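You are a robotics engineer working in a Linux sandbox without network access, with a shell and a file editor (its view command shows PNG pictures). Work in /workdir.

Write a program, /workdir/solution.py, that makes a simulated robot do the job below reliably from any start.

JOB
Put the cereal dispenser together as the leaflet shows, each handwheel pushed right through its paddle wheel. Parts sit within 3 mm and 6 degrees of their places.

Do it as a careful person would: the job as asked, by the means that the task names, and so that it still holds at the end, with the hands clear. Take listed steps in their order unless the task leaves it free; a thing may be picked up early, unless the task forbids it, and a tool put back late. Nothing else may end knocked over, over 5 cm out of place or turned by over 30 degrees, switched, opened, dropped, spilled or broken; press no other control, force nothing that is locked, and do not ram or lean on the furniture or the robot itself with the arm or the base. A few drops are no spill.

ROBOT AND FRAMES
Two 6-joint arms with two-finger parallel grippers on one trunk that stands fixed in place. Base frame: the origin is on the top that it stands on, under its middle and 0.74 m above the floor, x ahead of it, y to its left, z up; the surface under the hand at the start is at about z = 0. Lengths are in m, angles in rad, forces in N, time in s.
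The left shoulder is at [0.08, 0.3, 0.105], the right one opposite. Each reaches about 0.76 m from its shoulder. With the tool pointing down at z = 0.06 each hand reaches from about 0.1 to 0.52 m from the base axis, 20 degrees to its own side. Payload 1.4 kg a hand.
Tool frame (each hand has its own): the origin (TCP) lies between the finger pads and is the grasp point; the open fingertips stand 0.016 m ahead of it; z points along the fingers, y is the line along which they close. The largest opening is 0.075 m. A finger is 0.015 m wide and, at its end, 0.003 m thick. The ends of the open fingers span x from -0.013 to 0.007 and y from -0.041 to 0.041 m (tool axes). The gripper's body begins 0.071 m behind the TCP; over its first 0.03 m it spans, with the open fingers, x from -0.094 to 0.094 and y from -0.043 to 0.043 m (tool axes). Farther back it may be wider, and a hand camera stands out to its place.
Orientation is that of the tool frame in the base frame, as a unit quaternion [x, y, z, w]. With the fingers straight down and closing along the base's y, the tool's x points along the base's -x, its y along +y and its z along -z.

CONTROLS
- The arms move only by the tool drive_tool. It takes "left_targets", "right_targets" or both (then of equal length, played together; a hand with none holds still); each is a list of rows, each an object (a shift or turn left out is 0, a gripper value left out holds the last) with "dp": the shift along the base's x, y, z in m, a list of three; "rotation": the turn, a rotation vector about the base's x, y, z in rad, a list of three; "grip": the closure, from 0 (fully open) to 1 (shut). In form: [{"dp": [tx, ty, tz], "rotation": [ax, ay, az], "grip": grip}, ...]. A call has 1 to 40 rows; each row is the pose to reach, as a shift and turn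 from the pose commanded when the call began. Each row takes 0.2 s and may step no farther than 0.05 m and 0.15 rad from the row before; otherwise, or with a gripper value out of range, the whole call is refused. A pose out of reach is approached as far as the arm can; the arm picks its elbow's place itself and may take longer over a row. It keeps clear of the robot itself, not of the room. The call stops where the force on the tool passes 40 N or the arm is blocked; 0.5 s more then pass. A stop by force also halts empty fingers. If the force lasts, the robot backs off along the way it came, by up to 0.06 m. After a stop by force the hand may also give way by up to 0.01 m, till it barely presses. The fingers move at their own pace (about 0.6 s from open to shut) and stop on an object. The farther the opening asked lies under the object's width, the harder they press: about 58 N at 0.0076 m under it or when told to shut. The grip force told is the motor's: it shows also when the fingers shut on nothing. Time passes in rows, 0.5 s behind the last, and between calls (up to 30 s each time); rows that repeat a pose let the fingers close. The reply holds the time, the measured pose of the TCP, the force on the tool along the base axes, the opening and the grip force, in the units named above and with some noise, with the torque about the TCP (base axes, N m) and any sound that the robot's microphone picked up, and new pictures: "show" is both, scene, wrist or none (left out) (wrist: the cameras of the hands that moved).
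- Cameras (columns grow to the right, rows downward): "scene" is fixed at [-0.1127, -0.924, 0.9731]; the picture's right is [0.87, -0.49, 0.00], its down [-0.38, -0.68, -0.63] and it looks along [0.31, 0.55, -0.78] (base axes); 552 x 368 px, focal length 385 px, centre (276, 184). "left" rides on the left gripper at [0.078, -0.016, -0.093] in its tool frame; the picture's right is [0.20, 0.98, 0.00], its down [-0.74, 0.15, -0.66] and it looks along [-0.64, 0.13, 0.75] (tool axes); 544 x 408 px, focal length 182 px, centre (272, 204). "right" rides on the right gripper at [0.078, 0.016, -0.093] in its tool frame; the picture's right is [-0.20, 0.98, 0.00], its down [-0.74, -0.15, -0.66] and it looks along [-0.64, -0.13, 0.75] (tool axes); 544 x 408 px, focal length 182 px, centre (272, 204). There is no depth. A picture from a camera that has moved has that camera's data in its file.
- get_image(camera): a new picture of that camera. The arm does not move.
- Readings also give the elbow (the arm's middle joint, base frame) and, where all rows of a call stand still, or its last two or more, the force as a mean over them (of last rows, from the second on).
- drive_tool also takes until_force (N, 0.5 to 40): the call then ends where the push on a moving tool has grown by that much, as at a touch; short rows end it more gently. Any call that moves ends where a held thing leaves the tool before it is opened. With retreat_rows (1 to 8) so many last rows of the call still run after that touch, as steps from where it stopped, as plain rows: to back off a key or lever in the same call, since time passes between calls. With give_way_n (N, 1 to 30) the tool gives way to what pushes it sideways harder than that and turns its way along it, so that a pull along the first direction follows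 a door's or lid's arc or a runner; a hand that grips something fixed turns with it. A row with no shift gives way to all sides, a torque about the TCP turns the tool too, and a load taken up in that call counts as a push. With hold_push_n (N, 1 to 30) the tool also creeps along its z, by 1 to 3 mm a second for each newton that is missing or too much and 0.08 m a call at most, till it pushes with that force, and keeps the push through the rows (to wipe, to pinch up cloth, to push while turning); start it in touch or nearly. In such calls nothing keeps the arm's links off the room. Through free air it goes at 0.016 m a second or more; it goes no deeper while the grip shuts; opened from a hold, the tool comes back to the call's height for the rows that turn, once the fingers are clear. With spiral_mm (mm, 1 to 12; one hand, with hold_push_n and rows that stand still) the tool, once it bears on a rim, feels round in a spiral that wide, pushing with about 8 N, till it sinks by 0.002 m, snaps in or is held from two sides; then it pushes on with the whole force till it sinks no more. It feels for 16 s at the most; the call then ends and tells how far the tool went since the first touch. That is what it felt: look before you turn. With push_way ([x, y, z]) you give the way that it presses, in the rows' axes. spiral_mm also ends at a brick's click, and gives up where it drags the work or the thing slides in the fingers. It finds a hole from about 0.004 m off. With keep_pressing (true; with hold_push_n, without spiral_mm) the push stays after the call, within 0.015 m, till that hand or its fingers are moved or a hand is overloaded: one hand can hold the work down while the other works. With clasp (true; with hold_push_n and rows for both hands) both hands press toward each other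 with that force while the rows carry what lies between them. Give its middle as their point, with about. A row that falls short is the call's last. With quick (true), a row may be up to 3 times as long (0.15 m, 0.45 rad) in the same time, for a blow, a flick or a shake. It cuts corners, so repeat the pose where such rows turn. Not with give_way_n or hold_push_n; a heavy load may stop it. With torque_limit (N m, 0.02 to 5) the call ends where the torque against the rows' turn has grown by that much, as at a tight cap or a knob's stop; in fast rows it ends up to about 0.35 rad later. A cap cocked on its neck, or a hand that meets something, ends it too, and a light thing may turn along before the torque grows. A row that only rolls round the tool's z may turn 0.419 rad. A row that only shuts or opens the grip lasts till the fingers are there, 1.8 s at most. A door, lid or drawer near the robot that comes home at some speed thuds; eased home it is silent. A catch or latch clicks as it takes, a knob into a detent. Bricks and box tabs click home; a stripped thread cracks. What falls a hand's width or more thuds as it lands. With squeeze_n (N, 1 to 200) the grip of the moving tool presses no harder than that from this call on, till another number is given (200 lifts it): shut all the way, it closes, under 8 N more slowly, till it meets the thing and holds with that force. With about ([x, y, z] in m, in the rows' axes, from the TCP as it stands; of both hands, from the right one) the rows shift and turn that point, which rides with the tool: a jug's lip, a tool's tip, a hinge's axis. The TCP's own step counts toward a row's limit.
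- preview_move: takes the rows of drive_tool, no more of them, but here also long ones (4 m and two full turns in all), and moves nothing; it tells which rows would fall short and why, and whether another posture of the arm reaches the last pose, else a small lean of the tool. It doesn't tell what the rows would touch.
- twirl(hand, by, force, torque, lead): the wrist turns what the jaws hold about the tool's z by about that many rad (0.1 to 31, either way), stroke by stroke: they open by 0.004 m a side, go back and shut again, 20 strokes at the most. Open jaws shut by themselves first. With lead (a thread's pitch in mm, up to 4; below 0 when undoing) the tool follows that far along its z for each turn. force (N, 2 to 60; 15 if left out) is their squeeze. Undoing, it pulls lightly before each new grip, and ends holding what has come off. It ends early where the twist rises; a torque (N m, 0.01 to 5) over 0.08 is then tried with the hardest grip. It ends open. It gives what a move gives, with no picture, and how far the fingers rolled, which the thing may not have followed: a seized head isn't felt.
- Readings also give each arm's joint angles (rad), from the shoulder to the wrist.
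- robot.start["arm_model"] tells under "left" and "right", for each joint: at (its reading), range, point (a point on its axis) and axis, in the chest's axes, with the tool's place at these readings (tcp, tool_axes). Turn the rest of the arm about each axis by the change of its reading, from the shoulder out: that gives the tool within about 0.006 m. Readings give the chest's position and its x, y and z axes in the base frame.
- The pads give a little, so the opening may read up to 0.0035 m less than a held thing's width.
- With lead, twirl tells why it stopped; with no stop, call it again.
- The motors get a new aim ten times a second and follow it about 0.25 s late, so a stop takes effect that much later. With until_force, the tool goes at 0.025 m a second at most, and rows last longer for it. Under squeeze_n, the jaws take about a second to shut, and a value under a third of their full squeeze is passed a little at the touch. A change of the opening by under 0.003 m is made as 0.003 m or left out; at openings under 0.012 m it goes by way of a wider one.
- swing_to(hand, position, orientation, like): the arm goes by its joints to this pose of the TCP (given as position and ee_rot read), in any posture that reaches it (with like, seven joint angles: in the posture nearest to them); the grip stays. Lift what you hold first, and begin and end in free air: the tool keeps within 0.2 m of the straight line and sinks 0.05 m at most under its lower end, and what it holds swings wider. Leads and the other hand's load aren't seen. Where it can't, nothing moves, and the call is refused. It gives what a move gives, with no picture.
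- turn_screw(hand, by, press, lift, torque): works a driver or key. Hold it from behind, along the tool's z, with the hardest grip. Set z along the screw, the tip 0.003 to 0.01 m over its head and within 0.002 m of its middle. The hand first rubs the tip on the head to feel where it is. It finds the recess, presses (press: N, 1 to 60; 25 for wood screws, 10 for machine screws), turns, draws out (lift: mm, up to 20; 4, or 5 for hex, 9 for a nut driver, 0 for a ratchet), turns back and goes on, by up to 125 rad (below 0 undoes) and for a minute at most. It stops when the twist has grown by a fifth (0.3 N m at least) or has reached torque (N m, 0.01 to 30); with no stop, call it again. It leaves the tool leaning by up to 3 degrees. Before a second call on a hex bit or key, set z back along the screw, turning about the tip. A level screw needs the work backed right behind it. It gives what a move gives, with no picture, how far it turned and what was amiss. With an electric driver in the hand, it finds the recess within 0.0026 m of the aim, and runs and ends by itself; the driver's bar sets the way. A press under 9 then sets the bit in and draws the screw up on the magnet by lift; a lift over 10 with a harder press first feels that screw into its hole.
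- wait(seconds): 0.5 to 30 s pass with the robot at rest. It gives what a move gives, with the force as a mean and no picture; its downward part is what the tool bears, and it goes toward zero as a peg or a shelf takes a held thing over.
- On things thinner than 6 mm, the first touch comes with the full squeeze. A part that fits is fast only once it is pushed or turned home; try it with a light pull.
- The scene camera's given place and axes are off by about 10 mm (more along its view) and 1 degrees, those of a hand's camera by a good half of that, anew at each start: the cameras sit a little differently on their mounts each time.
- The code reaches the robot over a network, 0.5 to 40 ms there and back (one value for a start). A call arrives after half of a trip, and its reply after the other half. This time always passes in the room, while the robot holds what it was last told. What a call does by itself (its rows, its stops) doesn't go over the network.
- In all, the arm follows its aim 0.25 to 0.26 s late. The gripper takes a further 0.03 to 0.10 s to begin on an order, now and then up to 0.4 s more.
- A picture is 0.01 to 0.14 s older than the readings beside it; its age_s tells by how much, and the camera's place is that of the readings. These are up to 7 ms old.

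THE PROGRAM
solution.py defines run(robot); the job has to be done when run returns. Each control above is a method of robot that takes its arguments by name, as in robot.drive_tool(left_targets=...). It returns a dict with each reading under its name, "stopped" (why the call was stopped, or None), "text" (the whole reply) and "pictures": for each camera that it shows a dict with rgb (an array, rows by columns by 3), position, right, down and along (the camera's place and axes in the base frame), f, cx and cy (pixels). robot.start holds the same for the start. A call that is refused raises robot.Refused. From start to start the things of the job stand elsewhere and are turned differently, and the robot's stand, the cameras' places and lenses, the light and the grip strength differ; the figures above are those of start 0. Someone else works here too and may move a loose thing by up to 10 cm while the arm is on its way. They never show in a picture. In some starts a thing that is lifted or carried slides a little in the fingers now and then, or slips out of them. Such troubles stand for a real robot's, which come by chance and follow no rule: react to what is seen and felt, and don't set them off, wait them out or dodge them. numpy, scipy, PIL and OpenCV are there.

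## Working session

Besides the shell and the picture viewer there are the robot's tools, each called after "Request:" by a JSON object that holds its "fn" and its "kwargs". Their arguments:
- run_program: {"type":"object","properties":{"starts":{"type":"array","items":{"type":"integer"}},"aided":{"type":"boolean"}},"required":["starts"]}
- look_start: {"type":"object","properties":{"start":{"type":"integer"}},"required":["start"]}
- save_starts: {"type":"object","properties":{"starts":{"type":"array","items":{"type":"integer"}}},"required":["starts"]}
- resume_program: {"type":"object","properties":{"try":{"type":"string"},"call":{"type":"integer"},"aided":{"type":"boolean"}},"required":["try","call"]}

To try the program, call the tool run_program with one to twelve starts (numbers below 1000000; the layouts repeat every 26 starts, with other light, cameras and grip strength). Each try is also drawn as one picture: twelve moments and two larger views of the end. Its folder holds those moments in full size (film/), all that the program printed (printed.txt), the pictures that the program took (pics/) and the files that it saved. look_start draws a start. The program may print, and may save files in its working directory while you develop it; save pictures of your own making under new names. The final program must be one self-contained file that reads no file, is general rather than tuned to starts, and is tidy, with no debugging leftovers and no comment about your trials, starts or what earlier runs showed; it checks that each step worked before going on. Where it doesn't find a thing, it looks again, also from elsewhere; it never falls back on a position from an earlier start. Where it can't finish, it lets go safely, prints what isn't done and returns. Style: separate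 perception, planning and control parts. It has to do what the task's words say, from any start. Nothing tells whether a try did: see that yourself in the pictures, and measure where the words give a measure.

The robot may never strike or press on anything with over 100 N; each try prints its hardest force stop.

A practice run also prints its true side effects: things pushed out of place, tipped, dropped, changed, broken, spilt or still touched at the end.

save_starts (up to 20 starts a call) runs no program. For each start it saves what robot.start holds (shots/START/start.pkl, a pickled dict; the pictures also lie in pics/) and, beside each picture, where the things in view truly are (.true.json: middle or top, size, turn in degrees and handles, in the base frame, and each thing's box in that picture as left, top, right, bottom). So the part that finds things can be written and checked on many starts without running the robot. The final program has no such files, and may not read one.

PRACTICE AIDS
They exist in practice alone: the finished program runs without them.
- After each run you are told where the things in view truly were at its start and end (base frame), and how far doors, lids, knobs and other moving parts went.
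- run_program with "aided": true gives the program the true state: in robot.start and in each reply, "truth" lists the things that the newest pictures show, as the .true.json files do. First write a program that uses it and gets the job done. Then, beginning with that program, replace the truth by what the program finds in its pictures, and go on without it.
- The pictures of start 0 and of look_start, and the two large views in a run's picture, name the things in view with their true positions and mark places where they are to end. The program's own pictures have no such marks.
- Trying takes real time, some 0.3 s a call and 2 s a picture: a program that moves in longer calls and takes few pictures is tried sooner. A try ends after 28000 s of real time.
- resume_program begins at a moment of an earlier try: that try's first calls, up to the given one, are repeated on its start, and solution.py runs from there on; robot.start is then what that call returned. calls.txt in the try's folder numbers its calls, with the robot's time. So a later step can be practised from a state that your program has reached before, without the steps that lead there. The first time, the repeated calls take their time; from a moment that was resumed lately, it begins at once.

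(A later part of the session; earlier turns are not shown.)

```bash
cd /workdir; export OMP_NUM_THREADS=1 OPENBLAS_NUM_THREADS=1; grep -n "" runs/086_start383/log.txt | sed -n '1,400p' | awk 'length>0' | cut -c1-230 | tail -130 | head -90; ls runs/086_start383 | grep look_4[5-9]; ls runs/086_start383 | grep look_50
```

```text
271:287   638   glide err [-1.  -0.1 -1.7] [-0.1  0.2  0.1] F [-1.2, -3.0, -3.1]
272:287   638    misfit@25 1.2 -1.6 [ 0.  -1.1 -1.7 -0.3 -0.1  0.1]
273:288   641   glide err [0.3 1.4 1.3] [-0.  -0.1  0. ] F [0.3, -0.9, -0.4]
274:288   641    misfit@25 1.5 1.4 [-1.4  0.5  1.4  0.1 -0.   0. ]
275:289   643   glide err [0.  1.5 0.3] [-0.  0.  0.] F [0.2, -1.3, -2.6]
276:289   643    misfit@25 1.5 0.3 [-1.5  0.2  0.3 -0.  -0.   0. ]
277:290   646   glide err [-0.1  0.  -0.4] [ 0.1  0.  -0.1] F [-0.1, 0.6, 0.5]
278:290   646    misfit@25 0.2 -0.4 [-0.1 -0.1 -0.4 -0.   0.1 -0.1]
279:291   646  look right  pawh 0.44/194
280:291   646    misfit@25 1.0 -0.9 [ 0.8  0.6 -0.9  0.  -0.  -0.1]
281:292   649   glide err [-0.1 -0.8  0.1] [-0.   0.1 -0.1] F [-1.0, -1.1, -1.5]
282:292   649    misfit@15 0.9 0.1 [ 0.8 -0.2  0.1 -0.1 -0.  -0.1]
283:293   649  look right  pawh 0.37/155
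284:293   649    misfit@15 1.1 0.4 [ 1.  -0.3  0.3 -0.3  0.  -0.1]
285:294   653   glide err [-0.   0.1  2.5] [ 0.6 -0.4  0.1] F [0.3, 0.1, 1.1]
286:294   653    misfit@0 0.6 0.3 [-0.3  0.1  0.1  0.4  0.5  0.1]
287:295   653  look right  pawh 0.31/43
288:295   653    misfit@0 0.8 0.6 [ 0.1  0.7  0.4  0.5  0.5 -0. ]
289:295   653    misfit@0 0.8 0.6 [ 0.1  0.7  0.4  0.5  0.5 -0. ]
290:295   653    misfit@0 0.8 0.6 [ 0.1  0.7  0.4  0.5  0.5 -0. ]
291:297   655   grip 36 -> 35.7
292:298   657   glide err [1.2 2.  0.6] [ 0.5 -0.3 -0. ] F [1.0, 0.7, -0.1]
293:299   657  look right  pawh 0.46/107
294:299   657   verify pawh True 0.13
295:299   657   DONE paddle wheel [ 0.2  0.3  0.1 -0.2  5.7  0. ] T [-59.4  -0.8 157. ] yaw 0 tilt 90 z [0.136, 0.178] bel [0. 0. 1.] st [0.289, -0.164]
296:299   657 CHECKPOINT 
297:299   657 MOVE paddle wheel right 1.7 seat [-49. -35. 146.  58.  72. -61.] [ 18. -13. 102.  70.  94.  12.] plan 0s
298:301   663  look right  pawh 0.46/229 !ch 0.32/165
299:303   666  look right  pawh 0.42/234 !ch 0.00/0
300:304   670   glide err [ 0.3  0.3 -0.3] [ 0.3  0.1 -0.2] F [-0.8, 0.6, -0.6]
301:305   671   grip 0 -> 21.7
302:306   674   glide err [ 1.  -2.   0.5] [-0.3 -0.2  0.2] F [0.0, -0.5, -1.6]
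303:307   674  look right  pawh 0.42/207 !ch 0.09/13
304:309   676  look scene  !ch 0.83/8
305:310   676  look right  st 0.44/340 pawh 0.47/207
306:312   679  look right  st 0.39/72 pawh 0.45/205
307:314   687   glide err [-0.   0.1 -0.4] [-0.3  0.3  0.3] F [2.9, 0.7, 1.3]
308:314   687    misfit@25 0.4 -0.3 [ 0.  -0.2 -0.4 -0.3 -0.3  0.3]
309:315   687  look right  pawh 0.42/206
310:315   687    misfit@25 1.4 0.3 [-0.5  1.5  0.1 -0.7 -0.2  0.1]
311:316   690   glide err [ 0.5 -1.   0.1] [-0.  -0.1 -0.1] F [-1.3, 2.3, -1.9]
312:316   690    misfit@25 1.2 0.2 [ 1.1  0.5  0.1  0.1 -0.1 -0.1]
313:317   692   glide err [ 0.9 -0.5  0.8] [-0.  -0.1 -0.1] F [1.6, 0.6, 0.3]
314:317   692    misfit@25 1.2 0.8 [ 0.7  0.8  0.8  0.1 -0.1 -0.1]
315:318   692  look right  pawh 0.41/205
316:318   692    misfit@25 0.6 0.8 [ 0.2  0.6  0.7 -0.2 -0.  -0. ]
317:319   695   glide err [-1.8 -0.4  6.9] [ 0.2 -0.8 -0.1] F [-0.3, -0.2, 3.1]
318:319   695    misfit@15 1.3 7.2 [ 0.2 -1.5  7.   0.9  0.1 -0.1]
319:320   699   circle 11 F [-1.8, -1.4, 2.6]
320:320   699    misfit@15 0.7 7.2 [-0.  -1.1  6.9  1.2  0.  -0. ]
321:321   703   circle 17 F [-3.4, -0.4, 0.3]
322:321   703    misfit@15 0.4 7.1 [ 0.3 -0.5  6.8  1.3  0.  -0.1]
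323:322   709   circle 22 F [0.8, 1.5, 1.2]
324:323   709  look right  pawh 0.42/171
325:323   709    misfit@15 2.6 1.7 [-2.4 -0.4  1.5 -0.6  0.2 -0.1]
326:324   713   glide err [-1.6  1.   4. ] [ 0.1 -0.4 -0. ] F [-0.2, -0.3, 0.1]
327:324   713    misfit@0 1.7 1.6 [-1.2 -1.3  1.5  0.4  0.  -0. ]
328:325   713  look right  pawh 0.39/85
329:325   713    misfit@0 1.4 2.1 [-0.6 -1.2  2.   0.4  0.3 -0.2]
330:325   713    misfit@0 1.4 2.1 [-0.6 -1.2  2.   0.4  0.3 -0.2]
331:325   713    misfit@0 1.4 2.1 [-0.6 -1.2  2.   0.4  0.3 -0.2]
332:327   715   grip 36 -> 35.7
333:328   717   glide err [ 1.4  0.5 -0.9] [ 0.1 -0.5 -0.1] F [0.4, -0.6, -1.5]
334:329   717  look right  pawh 0.42/161
335:329   717   verify pawh True 0.10
336:329   717   DONE paddle wheel [ 0.1 -0.3  0.  -0.   7.5 -0.1] T [ 60.1  -2.3 157. ] yaw 0 tilt 90 z [0.136, 0.178] bel [-0.  0.  1.] st [0.289, -0.164]
337:329   717 CHECKPOINT 
338:329   717 MOVE orange handwheel left 1.6 seat [ 62. -29. 148.  45. 116.  59.] [ 65.  -6. 145. -37. 101.  85.] plan 0s
339:332   727  look left  orha 0.74/78
340:334   732  look left  orha 0.70/72
341:335   736   glide err [ 0.1 -0.9  1.8] [ 0.3 -0.3 -0.2] F [2.0, -2.3, 0.9]
342:336   738   glide err [-0.3  0.9 -1.7] [ 0.2 -0.2  0.2] F [0.1, -0.1, -1.1]
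343:337   740   grip 0 -> 33.1
344:338   742   glide err [ 1.9 -1.5  1.7] [-0.5 -0.4  0. ] F [-0.3, -1.2, 0.7]
345:339   742  look left  orha 0.48/42
346:341   745  look scene 
347:342   745  look left  st 0.47/439 orha 0.46/41
348:344   750  look left  st 0.52/459 orha 0.44/41
349:346   756   glide err [ 0.1  0.3 -0.9] [0.1 0.2 0.2] F [-0.6, -0.7, -0.4]
350:346   756    misfit@64 1.3 -0.2 [-0.4  0.2 -1.1 -0.2  0.2  0.2]
351:347   758   glide err [ 0.4 -0.9  1.1] [-0.1  0.3 -0.1] F [0.3, 0.0, -1.1]
352:347   758    misfit@64 1.4 -0.3 [ 1.   0.3  1.  -0.3 -0.1 -0.1]
353:348   761   glide err [-0.  -0.  -0.1] [-0.   0.1  0. ] F [0.2, -0.6, -1.2]
354:348   761    misfit@64 0.3 0.0 [ 0.  -0.  -0.2 -0.1 -0.   0. ]
355:349   761  look left  orha 0.47/41
356:349   761    misfit@64 1.5 -0.7 [ 0.5  0.6 -1.4  0.   0.2 -0.1]
357:350   764   glide err [-1.1  0.6 -1.2] [0.1 0.2 0.1] F [-0.4, 0.3, -1.7]
358:350   764    misfit@54 1.0 1.0 [-0.8 -1.  -0.3 -0.2  0.2  0.1]
359:351   764  look left  orha 0.44/39
360:351   764    misfit@0 0.7 56.3 [ -0.2 -56.3  -0.5  -0.3   0.1  -0.3]
look_453_right.pkl
look_455_right.pkl
look_457_right.pkl
look_459_right.pkl
look_464_right.pkl
look_466_scene.pkl
look_467_right.pkl
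look_469_right.pkl
look_476_right.pkl
look_481_right.pkl
look_483_right.pkl
look_488_right.pkl
look_48_left.pkl
look_490_right.pkl
look_492_right.pkl
look_494_right.pkl
look_499_right.pkl
look_501_scene.pkl
look_502_right.pkl
look_504_right.pkl
look_508_right.pkl
look_50_left.pkl
```

```bash
cd /workdir; cat src/p_job.py src/n_handle.py
```

```text
# ======================================================================================
# The job: looking round, moving one part after the other, and coping with troubles
# ======================================================================================

SURVEY = {"left": (-55, -10), "right": (65, 25, -25, -70)}
WHOLE_TABLE = np.mgrid[0.08:0.5:0.05, -0.85:0.36:0.05, 0.02:1].reshape(3, -1).T
MOST_STEPS, MOST_IMPASSES, DOUBTFUL = 70, 3, 0.95


def overview(hand, azimuth):
    """A tool pose near the shoulder from which the camera sees much of the table."""
    return tool_pose(hand, posture(hand, azimuth * DEG, np.array(0.17), np.array(0.205), 20 * DEG))


class Job:
    def __init__(self, robot):
        self.world = World(robot.start)
        self.eyes = Eyes(robot, self.world)
        self.hands = {name: Hand(robot, self.world, self.eyes, name) for name in SIDES}
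        self.planner, self.shaken, self.impasses = None, [], 0
        for camera in ("scene", "left", "right"):
            self.eyes.study(camera, robot.start["pictures"][camera])

    def survey(self):
        for hand in self.hands.values():
            hand.rise()
        for name, azimuths in SURVEY.items():
            for k, azimuth in enumerate(azimuths):
                self.hands[name].go(overview(name, azimuth), WIDEST * (1 - k % 2 * 0.6))
                self.hands[name].look()
            self.hands[name].park()
        self.eyes.look("scene")
        self.search()
        self.world.drop_spares()
        self.world.rests = [(part.pose() @ at(0, 28, -7), (16, 7, 10)) for part in self.world.known() if "handwheel" in part.name]
        self.planner = Planner(self.world)

    def look_from(self, candidates, visited, watched=()):
        """Looks from the first of the lookouts that a hand gets to."""
        for _, name, pose in candidates[:3]:
            visited.append((name, pose))
            with suppress(Trouble):
                self.hands[other(name)].park()
                self.hands[name].go(pose, WIDEST)
                return self.hands[name].look(watched).fits
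        return {}

    def search(self):
        """Looks from one place after another for the parts whose places are not known."""
        visited = []
        for count in range(1, 15):
            if not self.world.missing():
                break
            nearness = [np.exp(-(norm((WHOLE_TABLE - part.middle())[:, :2]) / (0.06 if part.known else 0.12)) ** 2)
                        for part in self.world.missing() if part.pose()[:2, 3].any()]
            odds = sum(near / (near.sum() + 0.1) for near in nearness) + np.full(len(WHOLE_TABLE), 0.25 / len(WHOLE_TABLE))
            self.look_from(lookouts(self.world, WHOLE_TABLE, odds, visited), visited)
            if count % 4 == 0:
                self.eyes.look("scene")

    def inspect(self, seats, visited):
        """Looks at seated parts from where they show best. Tells which of them showed."""
        parts = [seat.part for seat in seats]
        near = lookouts(self.world, np.array([part.middle() for part in parts]), np.ones(len(parts)), visited)[:40]
        shown = lambda entry: entry[0] * np.minimum(self.eyes.would_show(*entry[1:], parts), 120).sum()
        return set(self.look_from(sorted(near, key=shown, reverse=True), visited, parts))

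    def verify(self, seat, shown):
        """Looks at a seated part from one side after another, and reopens the seat if two views show it to be off."""
        part, visited, good, bad = seat.part, [], 0, 0
        for looks_left in range(4, -1, -1):
            if shown:
                off = seat.fault() > DOUBTFUL
                good, bad = good + (not off), bad + off
            if bad > 1 or good >= seat.views + bad or not looks_left:
                break
            shown = part in self.inspect([seat], visited)
        part.suspect, seat.sound = False, bad <= min(good, 1)
        if not shown and part.misses > 2:
            self.world.lose(part)
            raise Change(f"the {part.name} is not in its place")
        if not seat.sound and part.times_moved < MOST_MOVES:
            part.unseat()
            raise Change(f"the {part.name} does not sit right")

    def bed_in(self, seat):
        """Pushes a part to and fro, so that an edge that has stayed on a rail drops off it. Tells whether it then showed."""
        shown = False
        for lengthwise in (False, True, False):
            for name, path in self.planner.nudges(seat, lengthwise)[:1]:
                with suppress(Trouble):
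                    self.hands[other(name)].park()
                    shown = self.hands[name].nudge(seat, path)
        return shown

    def carry_out(self, move):
        hand, part, hold = self.hands[move.put.hand], move.part, move.take
        self.hands[other(hand.name)].park()
        try:
            if not part.held():
                hand.take(part, move.take)
            hold = move.put
            put = move.put if part is self.planner.stand else self.planner.as_held(move)
            if put is None:
                raise Trouble(f"the {part.name} cannot be put there as it is held")
            part.relabel(put.tool @ part.local, put.place.pose)
            shown = hand.put(part, put, move.seat)
        except Trouble as trouble:
            self.world.setbacks.append((hold, trouble.gravity))
            raise
        part.times_moved += 1
        if move.seat:
            if move.seat.shallow:
                self.shaken = [seat for seat in self.planner.seats if "handwheel" in seat.part.name and seat.taken()]
            self.verify(move.seat, self.bed_in(move.seat) if move.seat.railed else shown)
        elif apart(part.pose(), put.place.pose) > 0.03:
            self.world.setbacks.append((move.put, Trouble.gravity))

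    def recover(self):
        """After a trouble, finds out whether the hands still have what they held."""
        for part in self.world.held():
            hand = self.hands[part.parent.hand]
            hand.look([part])
            hand.look([part])
            if hand.is_empty():
                self.world.lose(part)
            elif part is self.planner.stand:
                with suppress(Trouble):
                    hand.let_go(part, None)
        self.eyes.look("scene")

    def push_handwheels(self):
        """Gives the handwheels a last push, as the work above them shakes them outward."""
        while self.shaken:
            seat = self.shaken.pop()
            for name, touch in islice(self.planner.pushes(seat), 1):
                self.hands[other(name)].park()
                self.hands[name].push_again(seat, touch)

    def last_check(self):
        """Looks over the whole dispenser, and again at each part on its outside that seems to have shifted."""
        seats, visited, shown = self.planner.seats, [], set()
        for _ in range(3):
            shown |= self.inspect([seat for seat in seats if seat.part not in shown and seat.part.name != "paddle wheel"] or seats, visited)
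        for seat in seats:
            if "lid" in seat.part.name or "handwheel" in seat.part.name:
                self.verify(seat, seat.part in shown)

    def has_fallen_in(self, seat):
        """Looks whether a part that is nowhere on the table has fallen into its seat."""
        part, visited = seat.part, []
        part.sit(seat.support.part, seat.local, 2 * seat.play)
        if not any(part in self.inspect([seat], visited) for _ in range(3)):
            self.world.lose(part)
        return part.known

    def look_afresh(self, seats):
        """With no move in sight, distrusts what is believed of the loose parts, and most that of the next one."""
        self.impasses += 1
        if self.impasses > MOST_IMPASSES or self.world.held():
            raise DeadEnd(f"the hands find no way to put the {seats[0].part.name} in")
        if self.planner.stand.known and not seats[0].part.known and self.has_fallen_in(seats[0]):
            self.verify(seats[0], self.bed_in(seats[0]) if seats[0].railed else True)
            return
        for seat in seats:
            seat.part.sightings = 0
        self.world.forget(seats[0].part)
        self.eyes.look("scene")

    def step(self):
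        """Does the next thing that is to be done. Tells whether there was one."""
        if not self.world.held():
            self.search()
            for seat in self.planner.seats:
                if seat.part.suspect and seat.taken():
                    self.verify(seat, False)
        if not self.planner.open_seats():
            self.push_handwheels()
            self.last_check()
            return False
        move = self.planner.next_move()
        if move is None:
            self.look_afresh(self.planner.open_seats())
        else:
            self.carry_out(move)
        return True

    def assemble(self):
        self.survey()
        for _ in range(MOST_STEPS):
            try:
                if not self.step():
                    return
            except Trouble as trouble:
                print(f"Trying again, as {trouble}.")
                self.recover()
        raise DeadEnd("too many attempts have failed")

    def finish(self):
        """Lays down what is still held, takes the hands away, has a last look and tells what is not done."""
        for _ in range(3):
            for part in self.world.held():
                move = next(filter(self.planner.has_routes, self.planner.lay_down(part)), None)
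                if move:
                    with suppress(Trouble):
                        self.carry_out(move)
        for hand in self.hands.values():
            with suppress(Trouble):
                hand.park()
        if self.planner is None:
            print("Not done: nothing has been put together.")
            return
        with suppress(Trouble):
            self.hands["left"].go(overview("left", -70), WIDEST)
            self.hands["left"].look()
        undone = [seat.part.name for seat in self.planner.seats if not (seat.taken() and seat.sound)]
        print(f"Not done, or not in its place: {', '.join(undone)}." if undone else "The dispenser is put together.")


def run(robot):
    job = Job(robot)
    try:
        job.assemble()
    except (DeadEnd, Trouble) as reason:
        print(f"Stopping, as {reason}.")
    finally:
        job.finish()


# ======================================================================================
# Control: taking a part, putting it in its place and checking that it is there
# ======================================================================================

PRESS = 2.5 * MM


class Hand:
    """One arm, guided by the eyes."""

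    def __init__(self, robot, world, eyes, name):
        self.world, self.eyes, self.name = world, eyes, name
        self.arm, self.tool = Arm(robot, world, name), world.tools[name]
        self.gripped = None

    def look(self, watched=()):
        return self.eyes.look(self.name, watched)

    def body(self, opening=0.0):
        return present_body(self.world, self.name, opening)

    def go(self, goal, grip=None, settle=False, short=0.0):
        """Goes to a tool pose, or stops that far short of it. Tells whether there was a way to go."""
        body = self.body(grip or 0.0)
        path = Route(body, self.tool.joints(), joints_for(self.name, goal)).find()
        if path is None:
            raise Trouble(f"the {self.name} arm finds no clear way")
        path = dense(path, 0.01)
        count = np.flatnonzero(apart(tool_pose(self.name, path), goal) >= short).max(initial=0)
        if count:
            self.arm.travel(path[:count + 1], body, grip, settle)
        return count > 0

    def park(self):
        if np.abs(self.tool.joints() - PARKED[self.name]).max() > 8 * DEG:
            self.go(tool_pose(self.name, PARKED[self.name]))

    def rise(self):
        """Goes straight up from the start, over everything that stands on the table."""
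        start = self.tool.pose()
        outward = unit((start[:3, 3] - arm_root(self.name)) * [1, 1, 0])
        pitched = rot_exp(np.cross(outward, UP) * 22 * DEG) @ start[:3, :3]
        poses = np.array([start, shifted(start, 0.015 * UP), frame(start[:3, 3] + 0.1 * UP - 0.04 * outward, pitched)])
        self.arm.travel(joints_for(self.name, poses), self.body())

    def withdraw(self, shift):
        self.arm.glide([shifted(self.tool.pose(), shift)], step=5 * MM, tail=3, free=False)

    def confirm(self, part, expected):
        """Makes sure that a part still lies where the plan has it. Tells whether it showed."""
        sight = self.look([part])
        if part.misses or not part.known:
            raise Change(f"the {part.name} is not where it was")
        part.relabel(part.pose(), expected)
        if apart(part.pose(), expected) > 0.012 or angle_between(part.pose(), expected) > 10 * DEG:
            raise Change(f"the {part.name} has moved")
        return part in sight.fits

    def approach(self, part, hold):
        """Brings the open hand over a part, with a look from a safe distance on the way."""
        relative = inverse(hold.place.pose) @ hold.tool
        hover = lambda: shifted(part.pose() @ relative, hold.back)
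        shown = self.go(hover(), hold.grasp.opening, short=0.08) and self.confirm(part, hold.place.pose)
        self.go(hover(), hold.grasp.opening, settle=True)
        for _ in range(3):
            if not (self.confirm(part, hold.place.pose) or shown):
                raise Trouble(f"the {part.name} does not show from above")
            if apart(self.tool.pose(), hover()) < 6 * MM:
                break
            self.arm.glide([hover()])
        return hover(), part.pose() @ relative

    def close_on(self, part, hover, target, grasp):
        self.arm.glide([hover, target], step=5 * MM)
        if apart(self.tool.pose(), target) > 1.5 * MM:
            self.arm.glide([target])
        self.arm.grip(0.0)
        if abs(self.tool.opening + 1.2 * MM - grasp.width) > 4 * MM or self.tool.opening < 0.4 * grasp.width:
            raise Trouble(f"the fingers did not close on the {part.name} as they should")

    def take(self, part, hold):
        hover, target = self.approach(part, hold)
        try:
            self.close_on(part, hover, target, hold.grasp)
        except Trouble:
            self.arm.relax()
            self.arm.grip(hold.grasp.opening)
            self.withdraw(hover[:3, 3] - self.tool.pose()[:3, 3])
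            raise
        variants = part.kind.symmetries @ hold.grasp.pose
        actual = inverse(part.pose()) @ self.tool.pose()
        nominal = variants[np.argmin(angle_between(variants, actual) + 10 * apart(variants, actual))]
        grasp = nudged(nominal, offset(nominal, actual) * [1, 0, 1, 0, 1, 0])
        part.put(self.tool, inverse(grasp), spread((2, 0.7, 2), (1.5, 3, 1.5)))
        part.grasp, self.gripped = hold.grasp, self.tool.opening
        self.withdraw(hold.place.way)
        self.watch_held(part)

    def watch_held(self, part, others=()):
        """Sees how a part sits in the fingers now, and whether some others have moved. Tells what showed."""
        part.loosen(spread((0.5, 0.2, 0.5), (0.3, 0.6, 0.3)))
        sight = self.look([part, *others])
        if part.misses == 1:
            sight = self.look([part, *others])
        if self.is_empty():
            raise Change(f"the {part.name} has slipped out of the fingers")
        return sight.fits

    def is_empty(self):
        return self.tool.opening < max(self.gripped - 5 * MM, 0.4 * self.gripped)

    def carry_near(self, part, place):
        """Carries a part toward its place, and makes sure from a safe distance that nothing has moved there."""
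        supports = [(support, support.pose()) for support in place.supports]
        if self.go(shifted(place.pose, place.way) @ inverse(part.local), short=0.11):
            self.eyes.look("scene")
            self.watch_held(part, place.supports[-1:])
        if any(not support.known or apart(support.pose(), pose) > 0.015 for support, pose in supports):
            raise Change("the stand has moved")

    def vantage(self, part, seat):
        """A tool pose near the front of a seat from which its supports show past the held part, and whether they will."""
        front, body = seat.pose_at(norm(seat.way)) @ inverse(part.local), self.body()
        draws = np.random.default_rng(0).uniform(-1, 1, (2, 120, 3))
        tilts = Rotation.from_rotvec(draws[0] * np.linspace(-0.3, 0.55, 120).clip(0)[:, None]).as_matrix()
        poses = frame(front[:3, 3] + draws[1] * [0.065, 0.065, 0.02] + 0.035 * UP, tilts @ front[:3, :3])
        q = joints_for(self.name, poses)
        poses = poses[(body.spare(q) > 0.1) & (body.clearance(q) > 0.02)]
        shown = np.array([self.eyes.would_show(self.name, pose, seat.place().supports).sum() for pose in poses])
        for k in np.argsort(1500 * apart(poses, front) + 200 * angle_between(poses, front) - 80 * np.sqrt(np.minimum(shown, 200) / 30)):
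            if Route(body, *joints_for(self.name, np.array([poses[k], front]))).is_straight(0.01):
                return poses[k], shown[k] > 60
        return front, False

    def align(self, part, seat):
        """Brings a held part right in front of its seat, looking and correcting in turn, and asking less each time."""
        for slack in np.geomspace(1, 3.5, 14) * MM:
            ready = seat.depth + 0.02 * part.kind.radius + 2 * slack
            self.arm.glide([seat.pose_at(ready) @ inverse(part.local)])
            across, along = seat.misfit(ready)
            if across < slack and abs(along) < 2 * slack:
                self.watch_held(part)
                if part.misses > 1:
                    raise Trouble(f"it does not show how the {part.name} sits in the fingers")
                across, along = seat.misfit(ready)
                if across < 1.2 * slack and abs(along) < 3 * slack:
                    return
        raise Trouble(f"the {part.name} does not come in line with its place")

    def feel(self, part, seat, aside, gap, feels, snug):
        """Moves a held part on till that gap is left, feeling round where it bears on a rim."""
        target = lambda beyond: shifted(seat.pose_at(gap or -beyond), aside * (gap > 0))
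        self.arm.glide([target(PRESS) @ inverse(part.local)], step=2 * MM, tail=5, free=False)
        for inner, (outer, beyond) in zip([1 * MM, *feels[:, 0]], feels):
            if seat.misfit(gap)[1] < snug:
                break
            self.arm.sweep(seat.spiral(target(beyond), inner, outer) @ inverse(part.local))

    def press(self, part, seat, aside, gap, feels, snug, enough):
        """Feels a held part in till that gap is left. Tells if it got there."""
        self.feel(part, seat, aside, gap, feels, snug)
        self.watch_held(part)
        return seat.misfit(gap)[1] < enough

    def feed(self, part, seat, aside, gap):
        """Feels a shaft into its chute till that gap is left. Tells the gap that is left, and how far the chute has tipped."""
        self.feel(part, seat, aside, gap, seat.feels, seat.snug)
        seat.support.part.tip(CHUTE_HEEL)
        self.watch_held(part)
        return seat.misfit(0.0)[1], seat.support.part.settle()

    def thread(self, part, seat):
        """Feeds a shaft in a little at a time, as a miss would push the chute over, and then most of the way home."""
        aside, gap = seat.next_aim(), seat.depth
        while gap > seat.depth - 8 * MM:
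            before, (gap, tilt) = gap, self.feed(part, seat, aside, gap - 7 * MM)
            if gap > before - 1.6 * MM or tilt > 4 * DEG or seat.upset():
                return False
        return self.feed(part, seat, aside, 0.0)[0] < seat.slack and not seat.upset()

    def nest(self, part, seat):
        """Sets a part between low rails: its far corner first, well inside, then against the rails, the held wall last."""
        half, hand = np.abs(part.kind.skin).max(0)[:2] / MM, inverse(part.local)[:2, 3] / MM
        sides, held = np.where(hand < 0, 1, -1), np.abs(hand) > 0.8 * half
        corner = at(*sides * half)
        for outward, height, rise in ((-4 - held, 11, 8), (-4 - held, -1.5, 8), (4.5, -1, 8), (4, -1, 5 * held), (1 + 2.5 * held, -1, -4 * held)):
            slopes = sides * rise / (2 * half)
            tipped = corner @ at(*sides * outward, height, rot_x(-slopes[1]) @ rot_y(slopes[0])) @ inverse(corner)
            self.arm.glide([seat.pose() @ tipped @ inverse(part.local)], step=2 * MM, tail=2, free=False)
        self.watch_held(part)
        across, along = seat.misfit(0.0)
        return along < seat.snug or (along < seat.slack and across < seat.snug)

    def engage(self, part, seat):
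        """Takes a part from right in front of its seat into it."""
        if seat.railed or seat.sideways:
            return (self.nest if seat.railed else self.thread)(part, seat)
        aside = seat.next_aim() + seat.lead * self.tool.pose()[:3, 2] * [1, 1, 0]
        past_rim, home = seat.stages()
        if not (self.press(part, seat, aside, *past_rim) and self.press(part, seat, aside, *home)):
            return False
        across, along = seat.misfit(0.0)
        return (along < seat.snug + 1 * MM and across < 4.5 * MM) or self.press(part, seat, aside, *home)

    def insert(self, part, seat):
        front, supports = lambda: seat.pose_at(norm(seat.way)) @ inverse(part.local), seat.place().supports
        vantage, in_sight = self.vantage(part, seat)
        self.go(vantage)
        if not any(seen.seated() or seen in supports for seen in self.watch_held(part, supports[-1:])) and in_sight:
            raise Trouble(f"the place for the {part.name} does not show")
        self.go(front(), settle=True)
        for _ in range(len(SHAFT_AIMS) if seat.sideways else 4):
            self.align(part, seat)
            if seat.upset():
                break
            if self.engage(part, seat):
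                return
            self.withdraw((seat.depth + 3 * MM - seat.misfit(0.0)[1]) * seat.direction())
        seat.support.part.suspect = seat.upset() or not self.world.bears(seat.support.part)
        self.arm.glide([front()], tail=3)
        raise Trouble(f"the {part.name} does not go in")

    def centre(self, part, seat):
        """Draws the parts under a seated one back to the middle of their play, from where the handwheels pushed them."""
        if seat.shallow and not seat.railed:
            middle = shifted(seat.pose_at(-1 * MM), -seat.off_centre())
            self.arm.glide([middle @ at(y=-1.0) @ inverse(part.local)], tail=6, free=False)

    def set_down(self, part, place):
        tool = lambda shift: shifted(place.pose, shift) @ inverse(part.local)
        self.go(tool(place.way), settle=True)
        self.watch_held(part)
        for beyond in (1.5 * MM, 7 * MM):
            self.arm.glide([tool(-beyond * UP)], step=3 * MM, tail=4, free=False)
            if (part.pose() - place.pose)[2, 3] < 6 * MM:
                return
        self.withdraw(place.way)
        raise Trouble(f"the {part.name} does not come down on the table")

    def slide(self, part, place):
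        """Draws a heavy part over the table."""
        start = part.kind.level(part.pose())
        count = int(max(apart(start, place.pose), part.kind.radius * angle_between(start, place.pose)) / 0.01) + 1
        self.arm.haul([blend(start, place.pose, k / count) @ inverse(start) @ self.tool.pose() for k in range(1, count + 1)])
        part.loosen(spread((3, 1, 3), (2, 6, 2)))
        self.watch_held(part)

    def let_go(self, part, seat):
        self.arm.relax()
        self.arm.grip(part.grasp.release())
        if seat:
            part.sit(seat.support.part, seat.local, seat.play)
        else:
            part.lay(part.kind.level(part.pose()), 5, 4)

    def push_home(self, seat, holding, beyond):
        """Pushes with the fingers on a handwheel's knob, leaning as in that tool pose and aiming that far beyond its seat."""
        touch = touching(self.name, seat, holding)
        clear, pushed = (shifted(touch, gap * seat.direction()) for gap in (RUN_UP + max(seat.misfit(0.0)[1], 0), -beyond))
        self.arm.glide([clear], tail=4)
        self.arm.grip(PUSH_OPENING)
        self.arm.glide([pushed], step=2.5 * MM, tail=5, free=False)
        self.arm.glide([clear], tail=2, free=False)
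        seat.part.sit(seat.support.part, seat.local, seat.play)

    def push_again(self, seat, touch):
        """Comes back to a seated handwheel and pushes it while it stands out; lightly at first, to keep its chute centred."""
        relative = inverse(seat.pose()) @ touch
        self.go(shifted(touch, STAND_OFF * seat.direction()), PUSH_OPENING, settle=True)
        for beyond, enough in np.array([(-1.5, 2.3), (1, 2.8), (4, 3.2)]) * MM:
            seat.part.loosen(spread((0, 3, 0), 0))
            shown = seat.part in self.look([seat.part]).fits
            chute_out = np.clip(seat.off_centre() @ seat.direction(), 0, 1.5 * MM)
            if shown and seat.misfit(0.0)[1] + chute_out < enough:
                break
            self.push_home(seat, seat.pose() @ relative, beyond + chute_out)
            self.withdraw((STAND_OFF - RUN_UP) * seat.direction())

    def nudge(self, seat, path):
        """Pushes a seated part about with the fingertips, along a path in its axes. Tells whether it then showed."""
        self.go(seat.pose() @ path[0], PUSH_OPENING, settle=True)
        self.look([seat.part])
        for poses in np.split(path[1:], [2, 4]):
            self.arm.glide(seat.pose() @ poses, step=5 * MM, tail=4, free=False)
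        seat.part.sit(seat.support.part, seat.local, seat.play)
        return seat.part in self.look([seat.part]).fits

    def put(self, part, hold, seat):
        """Brings a held part to its place and lets go. Tells whether it then showed."""
        if seat:
            self.carry_near(part, hold.place)
            self.insert(part, seat)
            self.centre(part, seat)
        elif hold.place.way.any():
            self.carry_near(part, hold.place)
            self.set_down(part, hold.place)
        else:
            self.slide(part, hold.place)
        left = seat and max(seat.misfit(0.0)[1] - 5 * MM, 0)
        self.let_go(part, seat)
        if seat and seat.sideways:
            self.push_home(seat, self.tool.pose(), 8 * MM - left)
            self.arm.grip(part.grasp.release())
        self.withdraw(hold.back)
        return part in self.look([part]).fits
```

```bash
cd /workdir; export OMP_NUM_THREADS=1 OPENBLAS_NUM_THREADS=1; awk '$1>=424 && $1<=535' runs/086_start383/log.txt | cut -c1-200; python3 tools/relook.py 086_start383 466,483,488,490,492,501 1.0
```

```text
424   910  look right  grha 0.57/48
424   910   verify grha True 0.16
424   910   DONE green handwheel [ 0.1 -0.4 -0.1  0.   0.3  0.3] T [ 59.3 -10.2 157. ] yaw 1 tilt 91 z [0.135, 0.179] bel [ 1. -1.  0.] st [0.289, -0.164]
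424   910 CHECKPOINT 
424   910 MOVE hopper right 1.6 seat [-67. -52. 143.  48. 124.  34.] [ 47. -21.  92.  66. 120.  29.] plan 0s
426   915  look right  ho 0.35/341
428   919  look right  ho 0.40/448
429   923   glide err [-2.  -0.6  0.9] [-0.2  0.2 -0.5] F [0.9, 0.3, -0.5]
430   926   glide err [-0.7 -0.2 -0.6] [-0.1  0.1 -0.2] F [2.2, 0.9, -0.3]
431   927   grip 0 -> 2.7
432   929   glide err [-2.2  3.1 -8.8] [1.7 0.6 0.5] F [-0.5, 0.9, -3.3]
433   929  look right  ho 0.54/208
435   934  look scene 
436   934  look right  !st 0.00/0 ho 0.61/209
438   937  look right  !st 0.00/0 ho 0.61/208
440   943   glide err [ 0.2 -0.3 -0.1] [-0.3  0.2  0. ] F [0.2, 0.7, 0.2]
440   943    misfit@10 0.9 -0.1 [ 0.8 -0.4 -0.3 -0.2 -0.2  0. ]
441   943  look right  !pawh 0.30/217 ho 0.63/208
441   943    misfit@10 0.9 -0.5 [ 0.1 -0.8 -0.7 -0.4 -0.3  0.2]
442   946   glide err [-0.3  2.2  2.7] [ 0.8 -0.5  0.3] F [0.9, 0.8, 2.4]
442   946    misfit@2 4.9 3.7 [-3.9  2.6  3.4  0.5  0.8  0.3]
443   949   circle 11 F [-0.5, -2.1, -1.9]
443   949    misfit@2 4.4 4.1 [-3.1  2.7  3.7  0.8  1.   0.4]
444   954   circle 17 F [-0.3, -2.1, -4.0]
444   954    misfit@2 6.4 4.2 [-3.2  5.4  3.8  0.9  0.9  0.2]
445   959   circle 22 F [0.8, 2.6, 0.9]
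446   959  look right  !pawh 0.31/211 ho 0.60/208
446   959    misfit@2 3.0 -2.4 [ 1.8  2.1 -2.7 -0.4 -0.4 -0.3]
447   962   glide err [ 1.5 -0.8  1.7] [ 0.1 -0.2 -0.2] F [1.2, 1.7, 3.4]
447   962    misfit@0 2.4 -0.6 [ 0.8  2.1 -0.7  0.3  0.1 -0.2]
448   962  look right  !pawh 0.30/211 ho 0.61/209
448   962    misfit@0 2.7 -0.5 [ 1.3  2.3 -0.6  0.2 -0.  -0.1]
448   962    misfit@0 2.7 -0.5 [ 1.3  2.3 -0.6  0.2 -0.  -0.1]
449   964   glide err [ 1.4 -0.5  0.6] [-0.1 -0.4 -0.1] F [0.3, 0.7, 0.6]
449   964    misfit@0 1.0 -0.3 [ 0.3  0.9 -0.4  0.4 -0.1 -0.1]
451   966   grip 15 -> 14.4
452   969   glide err [1.8 1.5 4.6] [ 1.4 -1.3 -0.1] F [-0.1, 0.3, -0.4]
453   969  look right  ho 0.45/455
453   969    misfit@0 0.4 -0.3 [-0.1 -0.3 -0.3 -0.  -0.1 -0.2]
453   969   verify ho True 0.11
453   969    misfit@0 0.4 -0.3 [-0.1 -0.3 -0.3 -0.  -0.1 -0.2]
455   974  look right  ho 0.37/217
455   974    misfit@0 0.7 -0.3 [-0.5  0.3 -0.3  0.  -0.1 -0.2]
455   974   DONE hopper [-0.5  0.3 -0.3  0.  -0.1 -0.2] T [-60.2   1.3 231. ] yaw 0 tilt 0 z [0.166, 0.296] bel [ 0. -1.  0.] st [0.289, -0.164]
455   974 CHECKPOINT 
455   974 MOVE hopper right 1.2 seat [-24. -16. 124.  30.  85.  -6.] [  7. -22.  88.  73.  90.   1.] plan 0s
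457   980  look right  ho 0.32/287
459   984  look right  ho 0.37/441
460   988   glide err [1.1 1.2 3.3] [ 0.1 -0.8  0.2] F [0.4, -1.9, 2.1]
461   991   glide err [ 0.6  0.4 -0.2] [ 0.2 -0.3 -0.1] F [-1.1, 0.7, -0.9]
462   992   grip 0 -> 2.7
463   994   glide err [ -5.1   0.9 -10.3] [0.3 1.7 0. ] F [-1.0, 1.1, -3.9]
464   994  look right  ho 0.55/455
466   997  look scene 
467   997  look right  ho 0.55/453
469  1000  look right  !st 0.00/0 ho 0.52/455
471  1006   glide err [-0.8 -0.2  0.6] [-0.1  0.1  0.3] F [1.1, 1.1, 1.7]
471  1006    misfit@10 1.3 0.5 [ 0.3 -1.1  0.5 -0.1 -0.1  0.3]
472  1008   glide err [ 0.2 -1.  -0.4] [-0.1  0.1 -0.1] F [-0.2, 1.4, -1.0]
472  1008    misfit@10 1.3 -0.5 [ 1.2 -0.1 -0.5 -0.1 -0.1 -0.1]
473  1011   glide err [-0.8  1.2 -1.9] [-0.1  0.4  0.1] F [-0.7, 1.1, -3.7]
473  1011    misfit@10 2.0 -1.9 [-1.2 -1.6 -2.  -0.4 -0.   0.1]
474  1014   glide err [-0.5 -0.6 -2.1] [-0.1  0.4 -0.2] F [-0.5, 2.0, -4.2]
474  1014    misfit@11 1.6 -2.1 [ 0.7 -1.2 -2.2 -0.4 -0.  -0.2]
475  1016   glide err [ 0.5 -0.5  0.7] [-0.  -0.1  0.1] F [-0.8, 1.4, -4.8]
475  1016    misfit@11 0.9 0.7 [ 0.6  0.6  0.7  0.1 -0.   0.1]
476  1016  look right  ho 0.54/455
476  1016    misfit@11 0.4 0.6 [ 0.3 -0.1  0.6  0.1 -0.1  0.1]
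477  1019   glide err [-0.9 -0.2  1.8] [-0.1 -0.5 -0.1] F [0.8, -0.2, 0.9]
477  1019    misfit@2 1.7 1.9 [ 0.3  1.7  1.7  0.4 -0.1 -0.1]
478  1023   circle 11 F [-0.3, -2.5, -0.4]
478  1023    misfit@2 1.5 2.1 [-0.5  1.   1.9  0.5 -0.2  0.6]
479  1027   circle 17 F [-0.5, -0.6, 1.3]
479  1027    misfit@2 1.7 2.2 [-0.4  1.5  2.2  0.1 -0.1  0.3]
480  1033   circle 22 F [1.6, 1.6, 1.7]
481  1033  look right  ho 0.58/454
481  1033    misfit@2 0.8 -0.4 [-0.1  0.5 -0.6 -0.4 -0.2 -0.6]
482  1036   glide err [-1.  -0.6  3.1] [ 0.2 -0.7 -0.2] F [-1.5, 0.5, -1.4]
482  1036    misfit@0 0.8 1.0 [ 0.2  0.6  0.8  0.7  0.1 -0.2]
483  1036  look right  ho 0.59/454
483  1036    misfit@0 0.8 1.1 [ 0.4  0.5  0.9  0.7  0.2 -0.3]
483  1036    misfit@0 0.8 1.1 [ 0.4  0.5  0.9  0.7  0.2 -0.3]
484  1038   glide err [0.7 0.7 1.7] [ 0.1 -0.5  0.1] F [-0.4, -1.8, -2.7]
484  1038    misfit@0 0.6 1.0 [-0.6  0.1  0.8  0.5  0.1  0.1]
486  1040   grip 15 -> 14.4
487  1042   glide err [5.6 2.5 4.8] [ 0.6 -2.2  0.1] F [-0.2, 0.9, -0.4]
488  1042  look right  ho 0.38/464
488  1042    misfit@0 0.8 -0.1 [ 0.  -0.1 -0.2 -0.1 -0.5  1. ]
488  1042   verify ho True 0.18
488  1042    misfit@0 0.8 -0.1 [ 0.  -0.1 -0.2 -0.1 -0.5  1. ]
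490  1046  look right  ho 0.38/262 !ho 0.14/173
490  1046    misfit@0 0.7 0.0 [ 0.  -0.3 -0.1  0.1 -0.6  0.6]
490  1046   DONE hopper [ 0.  -0.3 -0.1  0.1 -0.6  0.6] T [ 59.4   0.8 231. ] yaw 1 tilt 0 z [0.166, 0.296] bel [ 1. -1.  0.] st [0.289, -0.164]
490  1046 CHECKPOINT 
490  1046 MOVE orange lid right 2.7 seat [ 65. -14. 150.   1.  60. -29.] [ 51. -15.  81.  68. 112.  20.] plan 0s
492  1053  look right  orli 0.48/153 !ho 0.00/22
494  1057  look right  orli 0.33/375
495  1060   glide err [1.5 4.6 7. ] [1.8 0.2 0.2] F [0.0, 0.6, 1.5]
496  1064   glide err [ 0.5 -0.5 -2.1] [-0.1  0.3 -0.1] F [-0.5, 1.1, 0.3]
497  1065   grip 0 -> 22.4
498  1067   glide err [-3.5 -5.4 -8.6] [-1.4  0.5  0.3] F [-0.4, -0.8, -4.6]
499  1067  look right  orli 0.44/344
501  1072  look scene 
502  1072  look right  !st 0.00/0 orli 0.51/342 !ho 0.14/320
504  1075  look right  !st 0.00/0 orli 0.48/344
506  1080   glide err [-1.8 -1.4 -3.3] [-0.6  0.6  0.1] F [1.1, -1.2, -1.7]
506  1080    misfit@10 2.9 -2.9 [ 1.5 -2.3 -3.4 -0.6 -0.5  0.1]
507  1083   glide err [ 0.3 -0.   0.8] [ 0.2  0.  -0.1] F [0.1, -0.7, -1.5]
507  1083    misfit@11 0.5 0.9 [-0.   0.3  0.8  0.   0.2 -0.1]
508  1083  look right  orli 0.49/344
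508  1083    misfit@11 3.0 -2.0 [ 2.5 -0.8 -2.6 -1.1 -0.5 -0.3]
509  1086   glide err [ 0.7  0.6 -0.6] [-0.2  0.1 -0.2] F [1.3, 1.5, 2.2]
509  1086    misfit@11 1.0 -0.5 [-0.4  0.7 -0.6 -0.2 -0.2 -0.2]
510  1086  look right  orli 0.50/345
510  1086    misfit@11 0.8 -0.8 [-0.3  0.7 -1.  -0.2 -0.3 -0. ]
511  1089   glide err [ 0.2  0.3 -1.2] [-0.2  0.1  0.2] F [0.8, 2.0, 3.4]
511  1089    misfit@3 2.0 -1.1 [ 0.3 -1.8 -1.2 -0.2 -0.2  0.2]
512  1089  look right  orli 0.44/272
512  1089    misfit@3 2.4 -1.2 [ 0.8 -2.1 -1.5 -0.3 -0.4  0.1]
513  1092   glide err [-0.8 -0.2 -0.8] [-0.   0.1  0.2] F [2.3, 1.5, 1.4]
513  1092    misfit@0 1.1 -3.3 [ 0.  -0.9 -3.4 -0.1  0.   0.2]
514  1092  look right  orli 0.44/258
514  1092    misfit@0 1.2 -3.9 [-0.1 -0.9 -4.  -0.1 -0.3  0.3]
514  1092    misfit@0 1.2 -3.9 [-0.1 -0.9 -4.  -0.1 -0.3  0.3]
515  1094   glide err [-0.1 -0.1 -1.2] [-0.1 -0.1  0. ] F [0.1, 1.8, -0.3]
515  1094    misfit@0 1.3 -2.1 [ 0.2 -1.2 -2.2  0.1 -0.1  0. ]
517  1096   grip 35 -> 35.0
518  1098   glide err [0.8 2.1 5. ] [ 1.3 -1.1  0.1] F [1.5, -0.3, -0.2]
519  1098  look right  !orli 0.02/301
519  1098    misfit@0 0.0 0.0 [0. 0. 0. 0. 0. 0.]
519  1098   verify orli False 0.00
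521  1101  look right  !orli 0.06/242
524  1112  look left  !orli 0.02/128 !ho 0.20/159
527  1124  look right  !orli 0.01/279 !ho 0.02/84
530  1137  look left  !orli 0.01/115 !ho 0.10/156
530  1137 TROUBLE the orange lid is not in its place T [-62.8  -4.5 138. ] yaw 179 tilt 0 z [0.122, 0.154] bel [  2.   2. 167.] st [0.289, -0.164]
531  1137  look scene 
531  1137 CHECKPOINT 
533  1139  look left  !ho 0.25/77
466 br 0.40/56 tr 0.48/20 grli 0.67/65 orli 0.71/15 ch 0.47/23 !ch 0.61/10 !grha 0.71/12 !orha 0.71/10 !pawh 0.27/6 st 0.55/155
483 br 0.80/17 grli 0.52/160 !st 0.40/11 ho 0.40/191 ho 0.59/454
488 grli 0.84/35 ho 0.31/225 ho 0.38/464
490 br 0.45/164 tr 0.46/54 ch 0.51/85 grha 0.50/43 !orha 0.02/28 st 0.42/447 !ho 0.14/173 ho 0.38/262
492 st 0.44/122 !ho 0.00/22 orli 0.48/153
501 br 0.38/55 tr 0.44/20 grli 0.67/65 !orli 0.62/10 !ch 0.52/10 !ch 0.10/6 !grha 0.70/12 !orha 0.03/10 st 0.47/132
```

View /workdir/view/a.png

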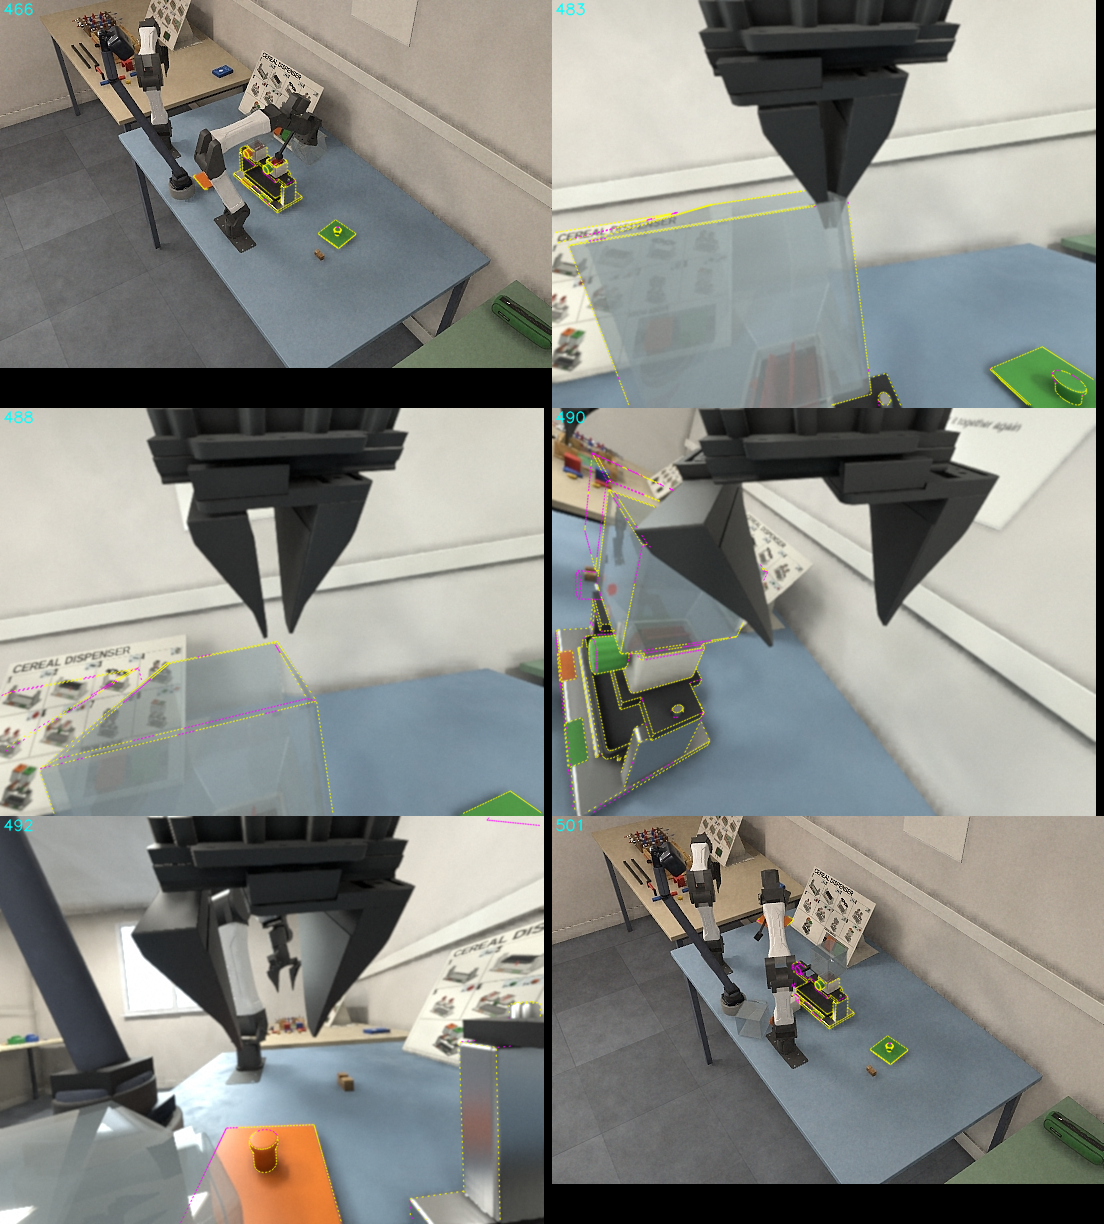

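```bash
cd /workdir; export OMP_NUM_THREADS=1 OPENBLAS_NUM_THREADS=1; python3 tools/relook.py 086_start383 459,464,467,469,476,481 1.0; cat runs/086_start383/calls.txt | sed -n '460,495p' | cut -c1-160; grep -i -n "thud\|sound" runs/086_start383/*.txt | head
```

```text
459 grli 0.48/276 ho 0.37/441
464 grli 0.44/276 ho 0.55/455
467 ho 0.55/453
469 grli 0.61/111 ho 0.43/38 ho 0.52/455
476 !br 0.86/13 grli 0.54/143 ho 0.39/41 ho 0.54/455
481 br 0.83/18 grli 0.51/165 !st 0.39/13 ho 0.53/193 ho 0.58/454
460 988.3 s drive_tool
461 990.9 s drive_tool
462 991.8 s drive_tool
463 994.1 s drive_tool
464 994.2 s get_image
465 997.4 s drive_tool
466 997.4 s get_image
467 997.5 s get_image
468 1000.4 s drive_tool
469 1000.4 s get_image
470 1003.5 s drive_tool
471 1006.0 s drive_tool
472 1008.5 s drive_tool
473 1011.1 s drive_tool
474 1013.6 s drive_tool
475 1016.2 s drive_tool
476 1016.2 s get_image
477 1019.3 s drive_tool
478 1022.6 s drive_tool
479 1027.2 s drive_tool
480 1032.7 s drive_tool
481 1032.8 s get_image
482 1035.5 s drive_tool
483 1035.5 s get_image
484 1038.0 s drive_tool
485 1038.7 s drive_tool
486 1039.7 s drive_tool
487 1042.4 s drive_tool
488 1042.4 s get_image
489 1046.3 s drive_tool
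490 1046.3 s get_image
491 1053.1 s drive_tool
492 1053.1 s get_image
493 1056.6 s drive_tool
494 1056.7 s get_image
495 1060.5 s drive_tool
```

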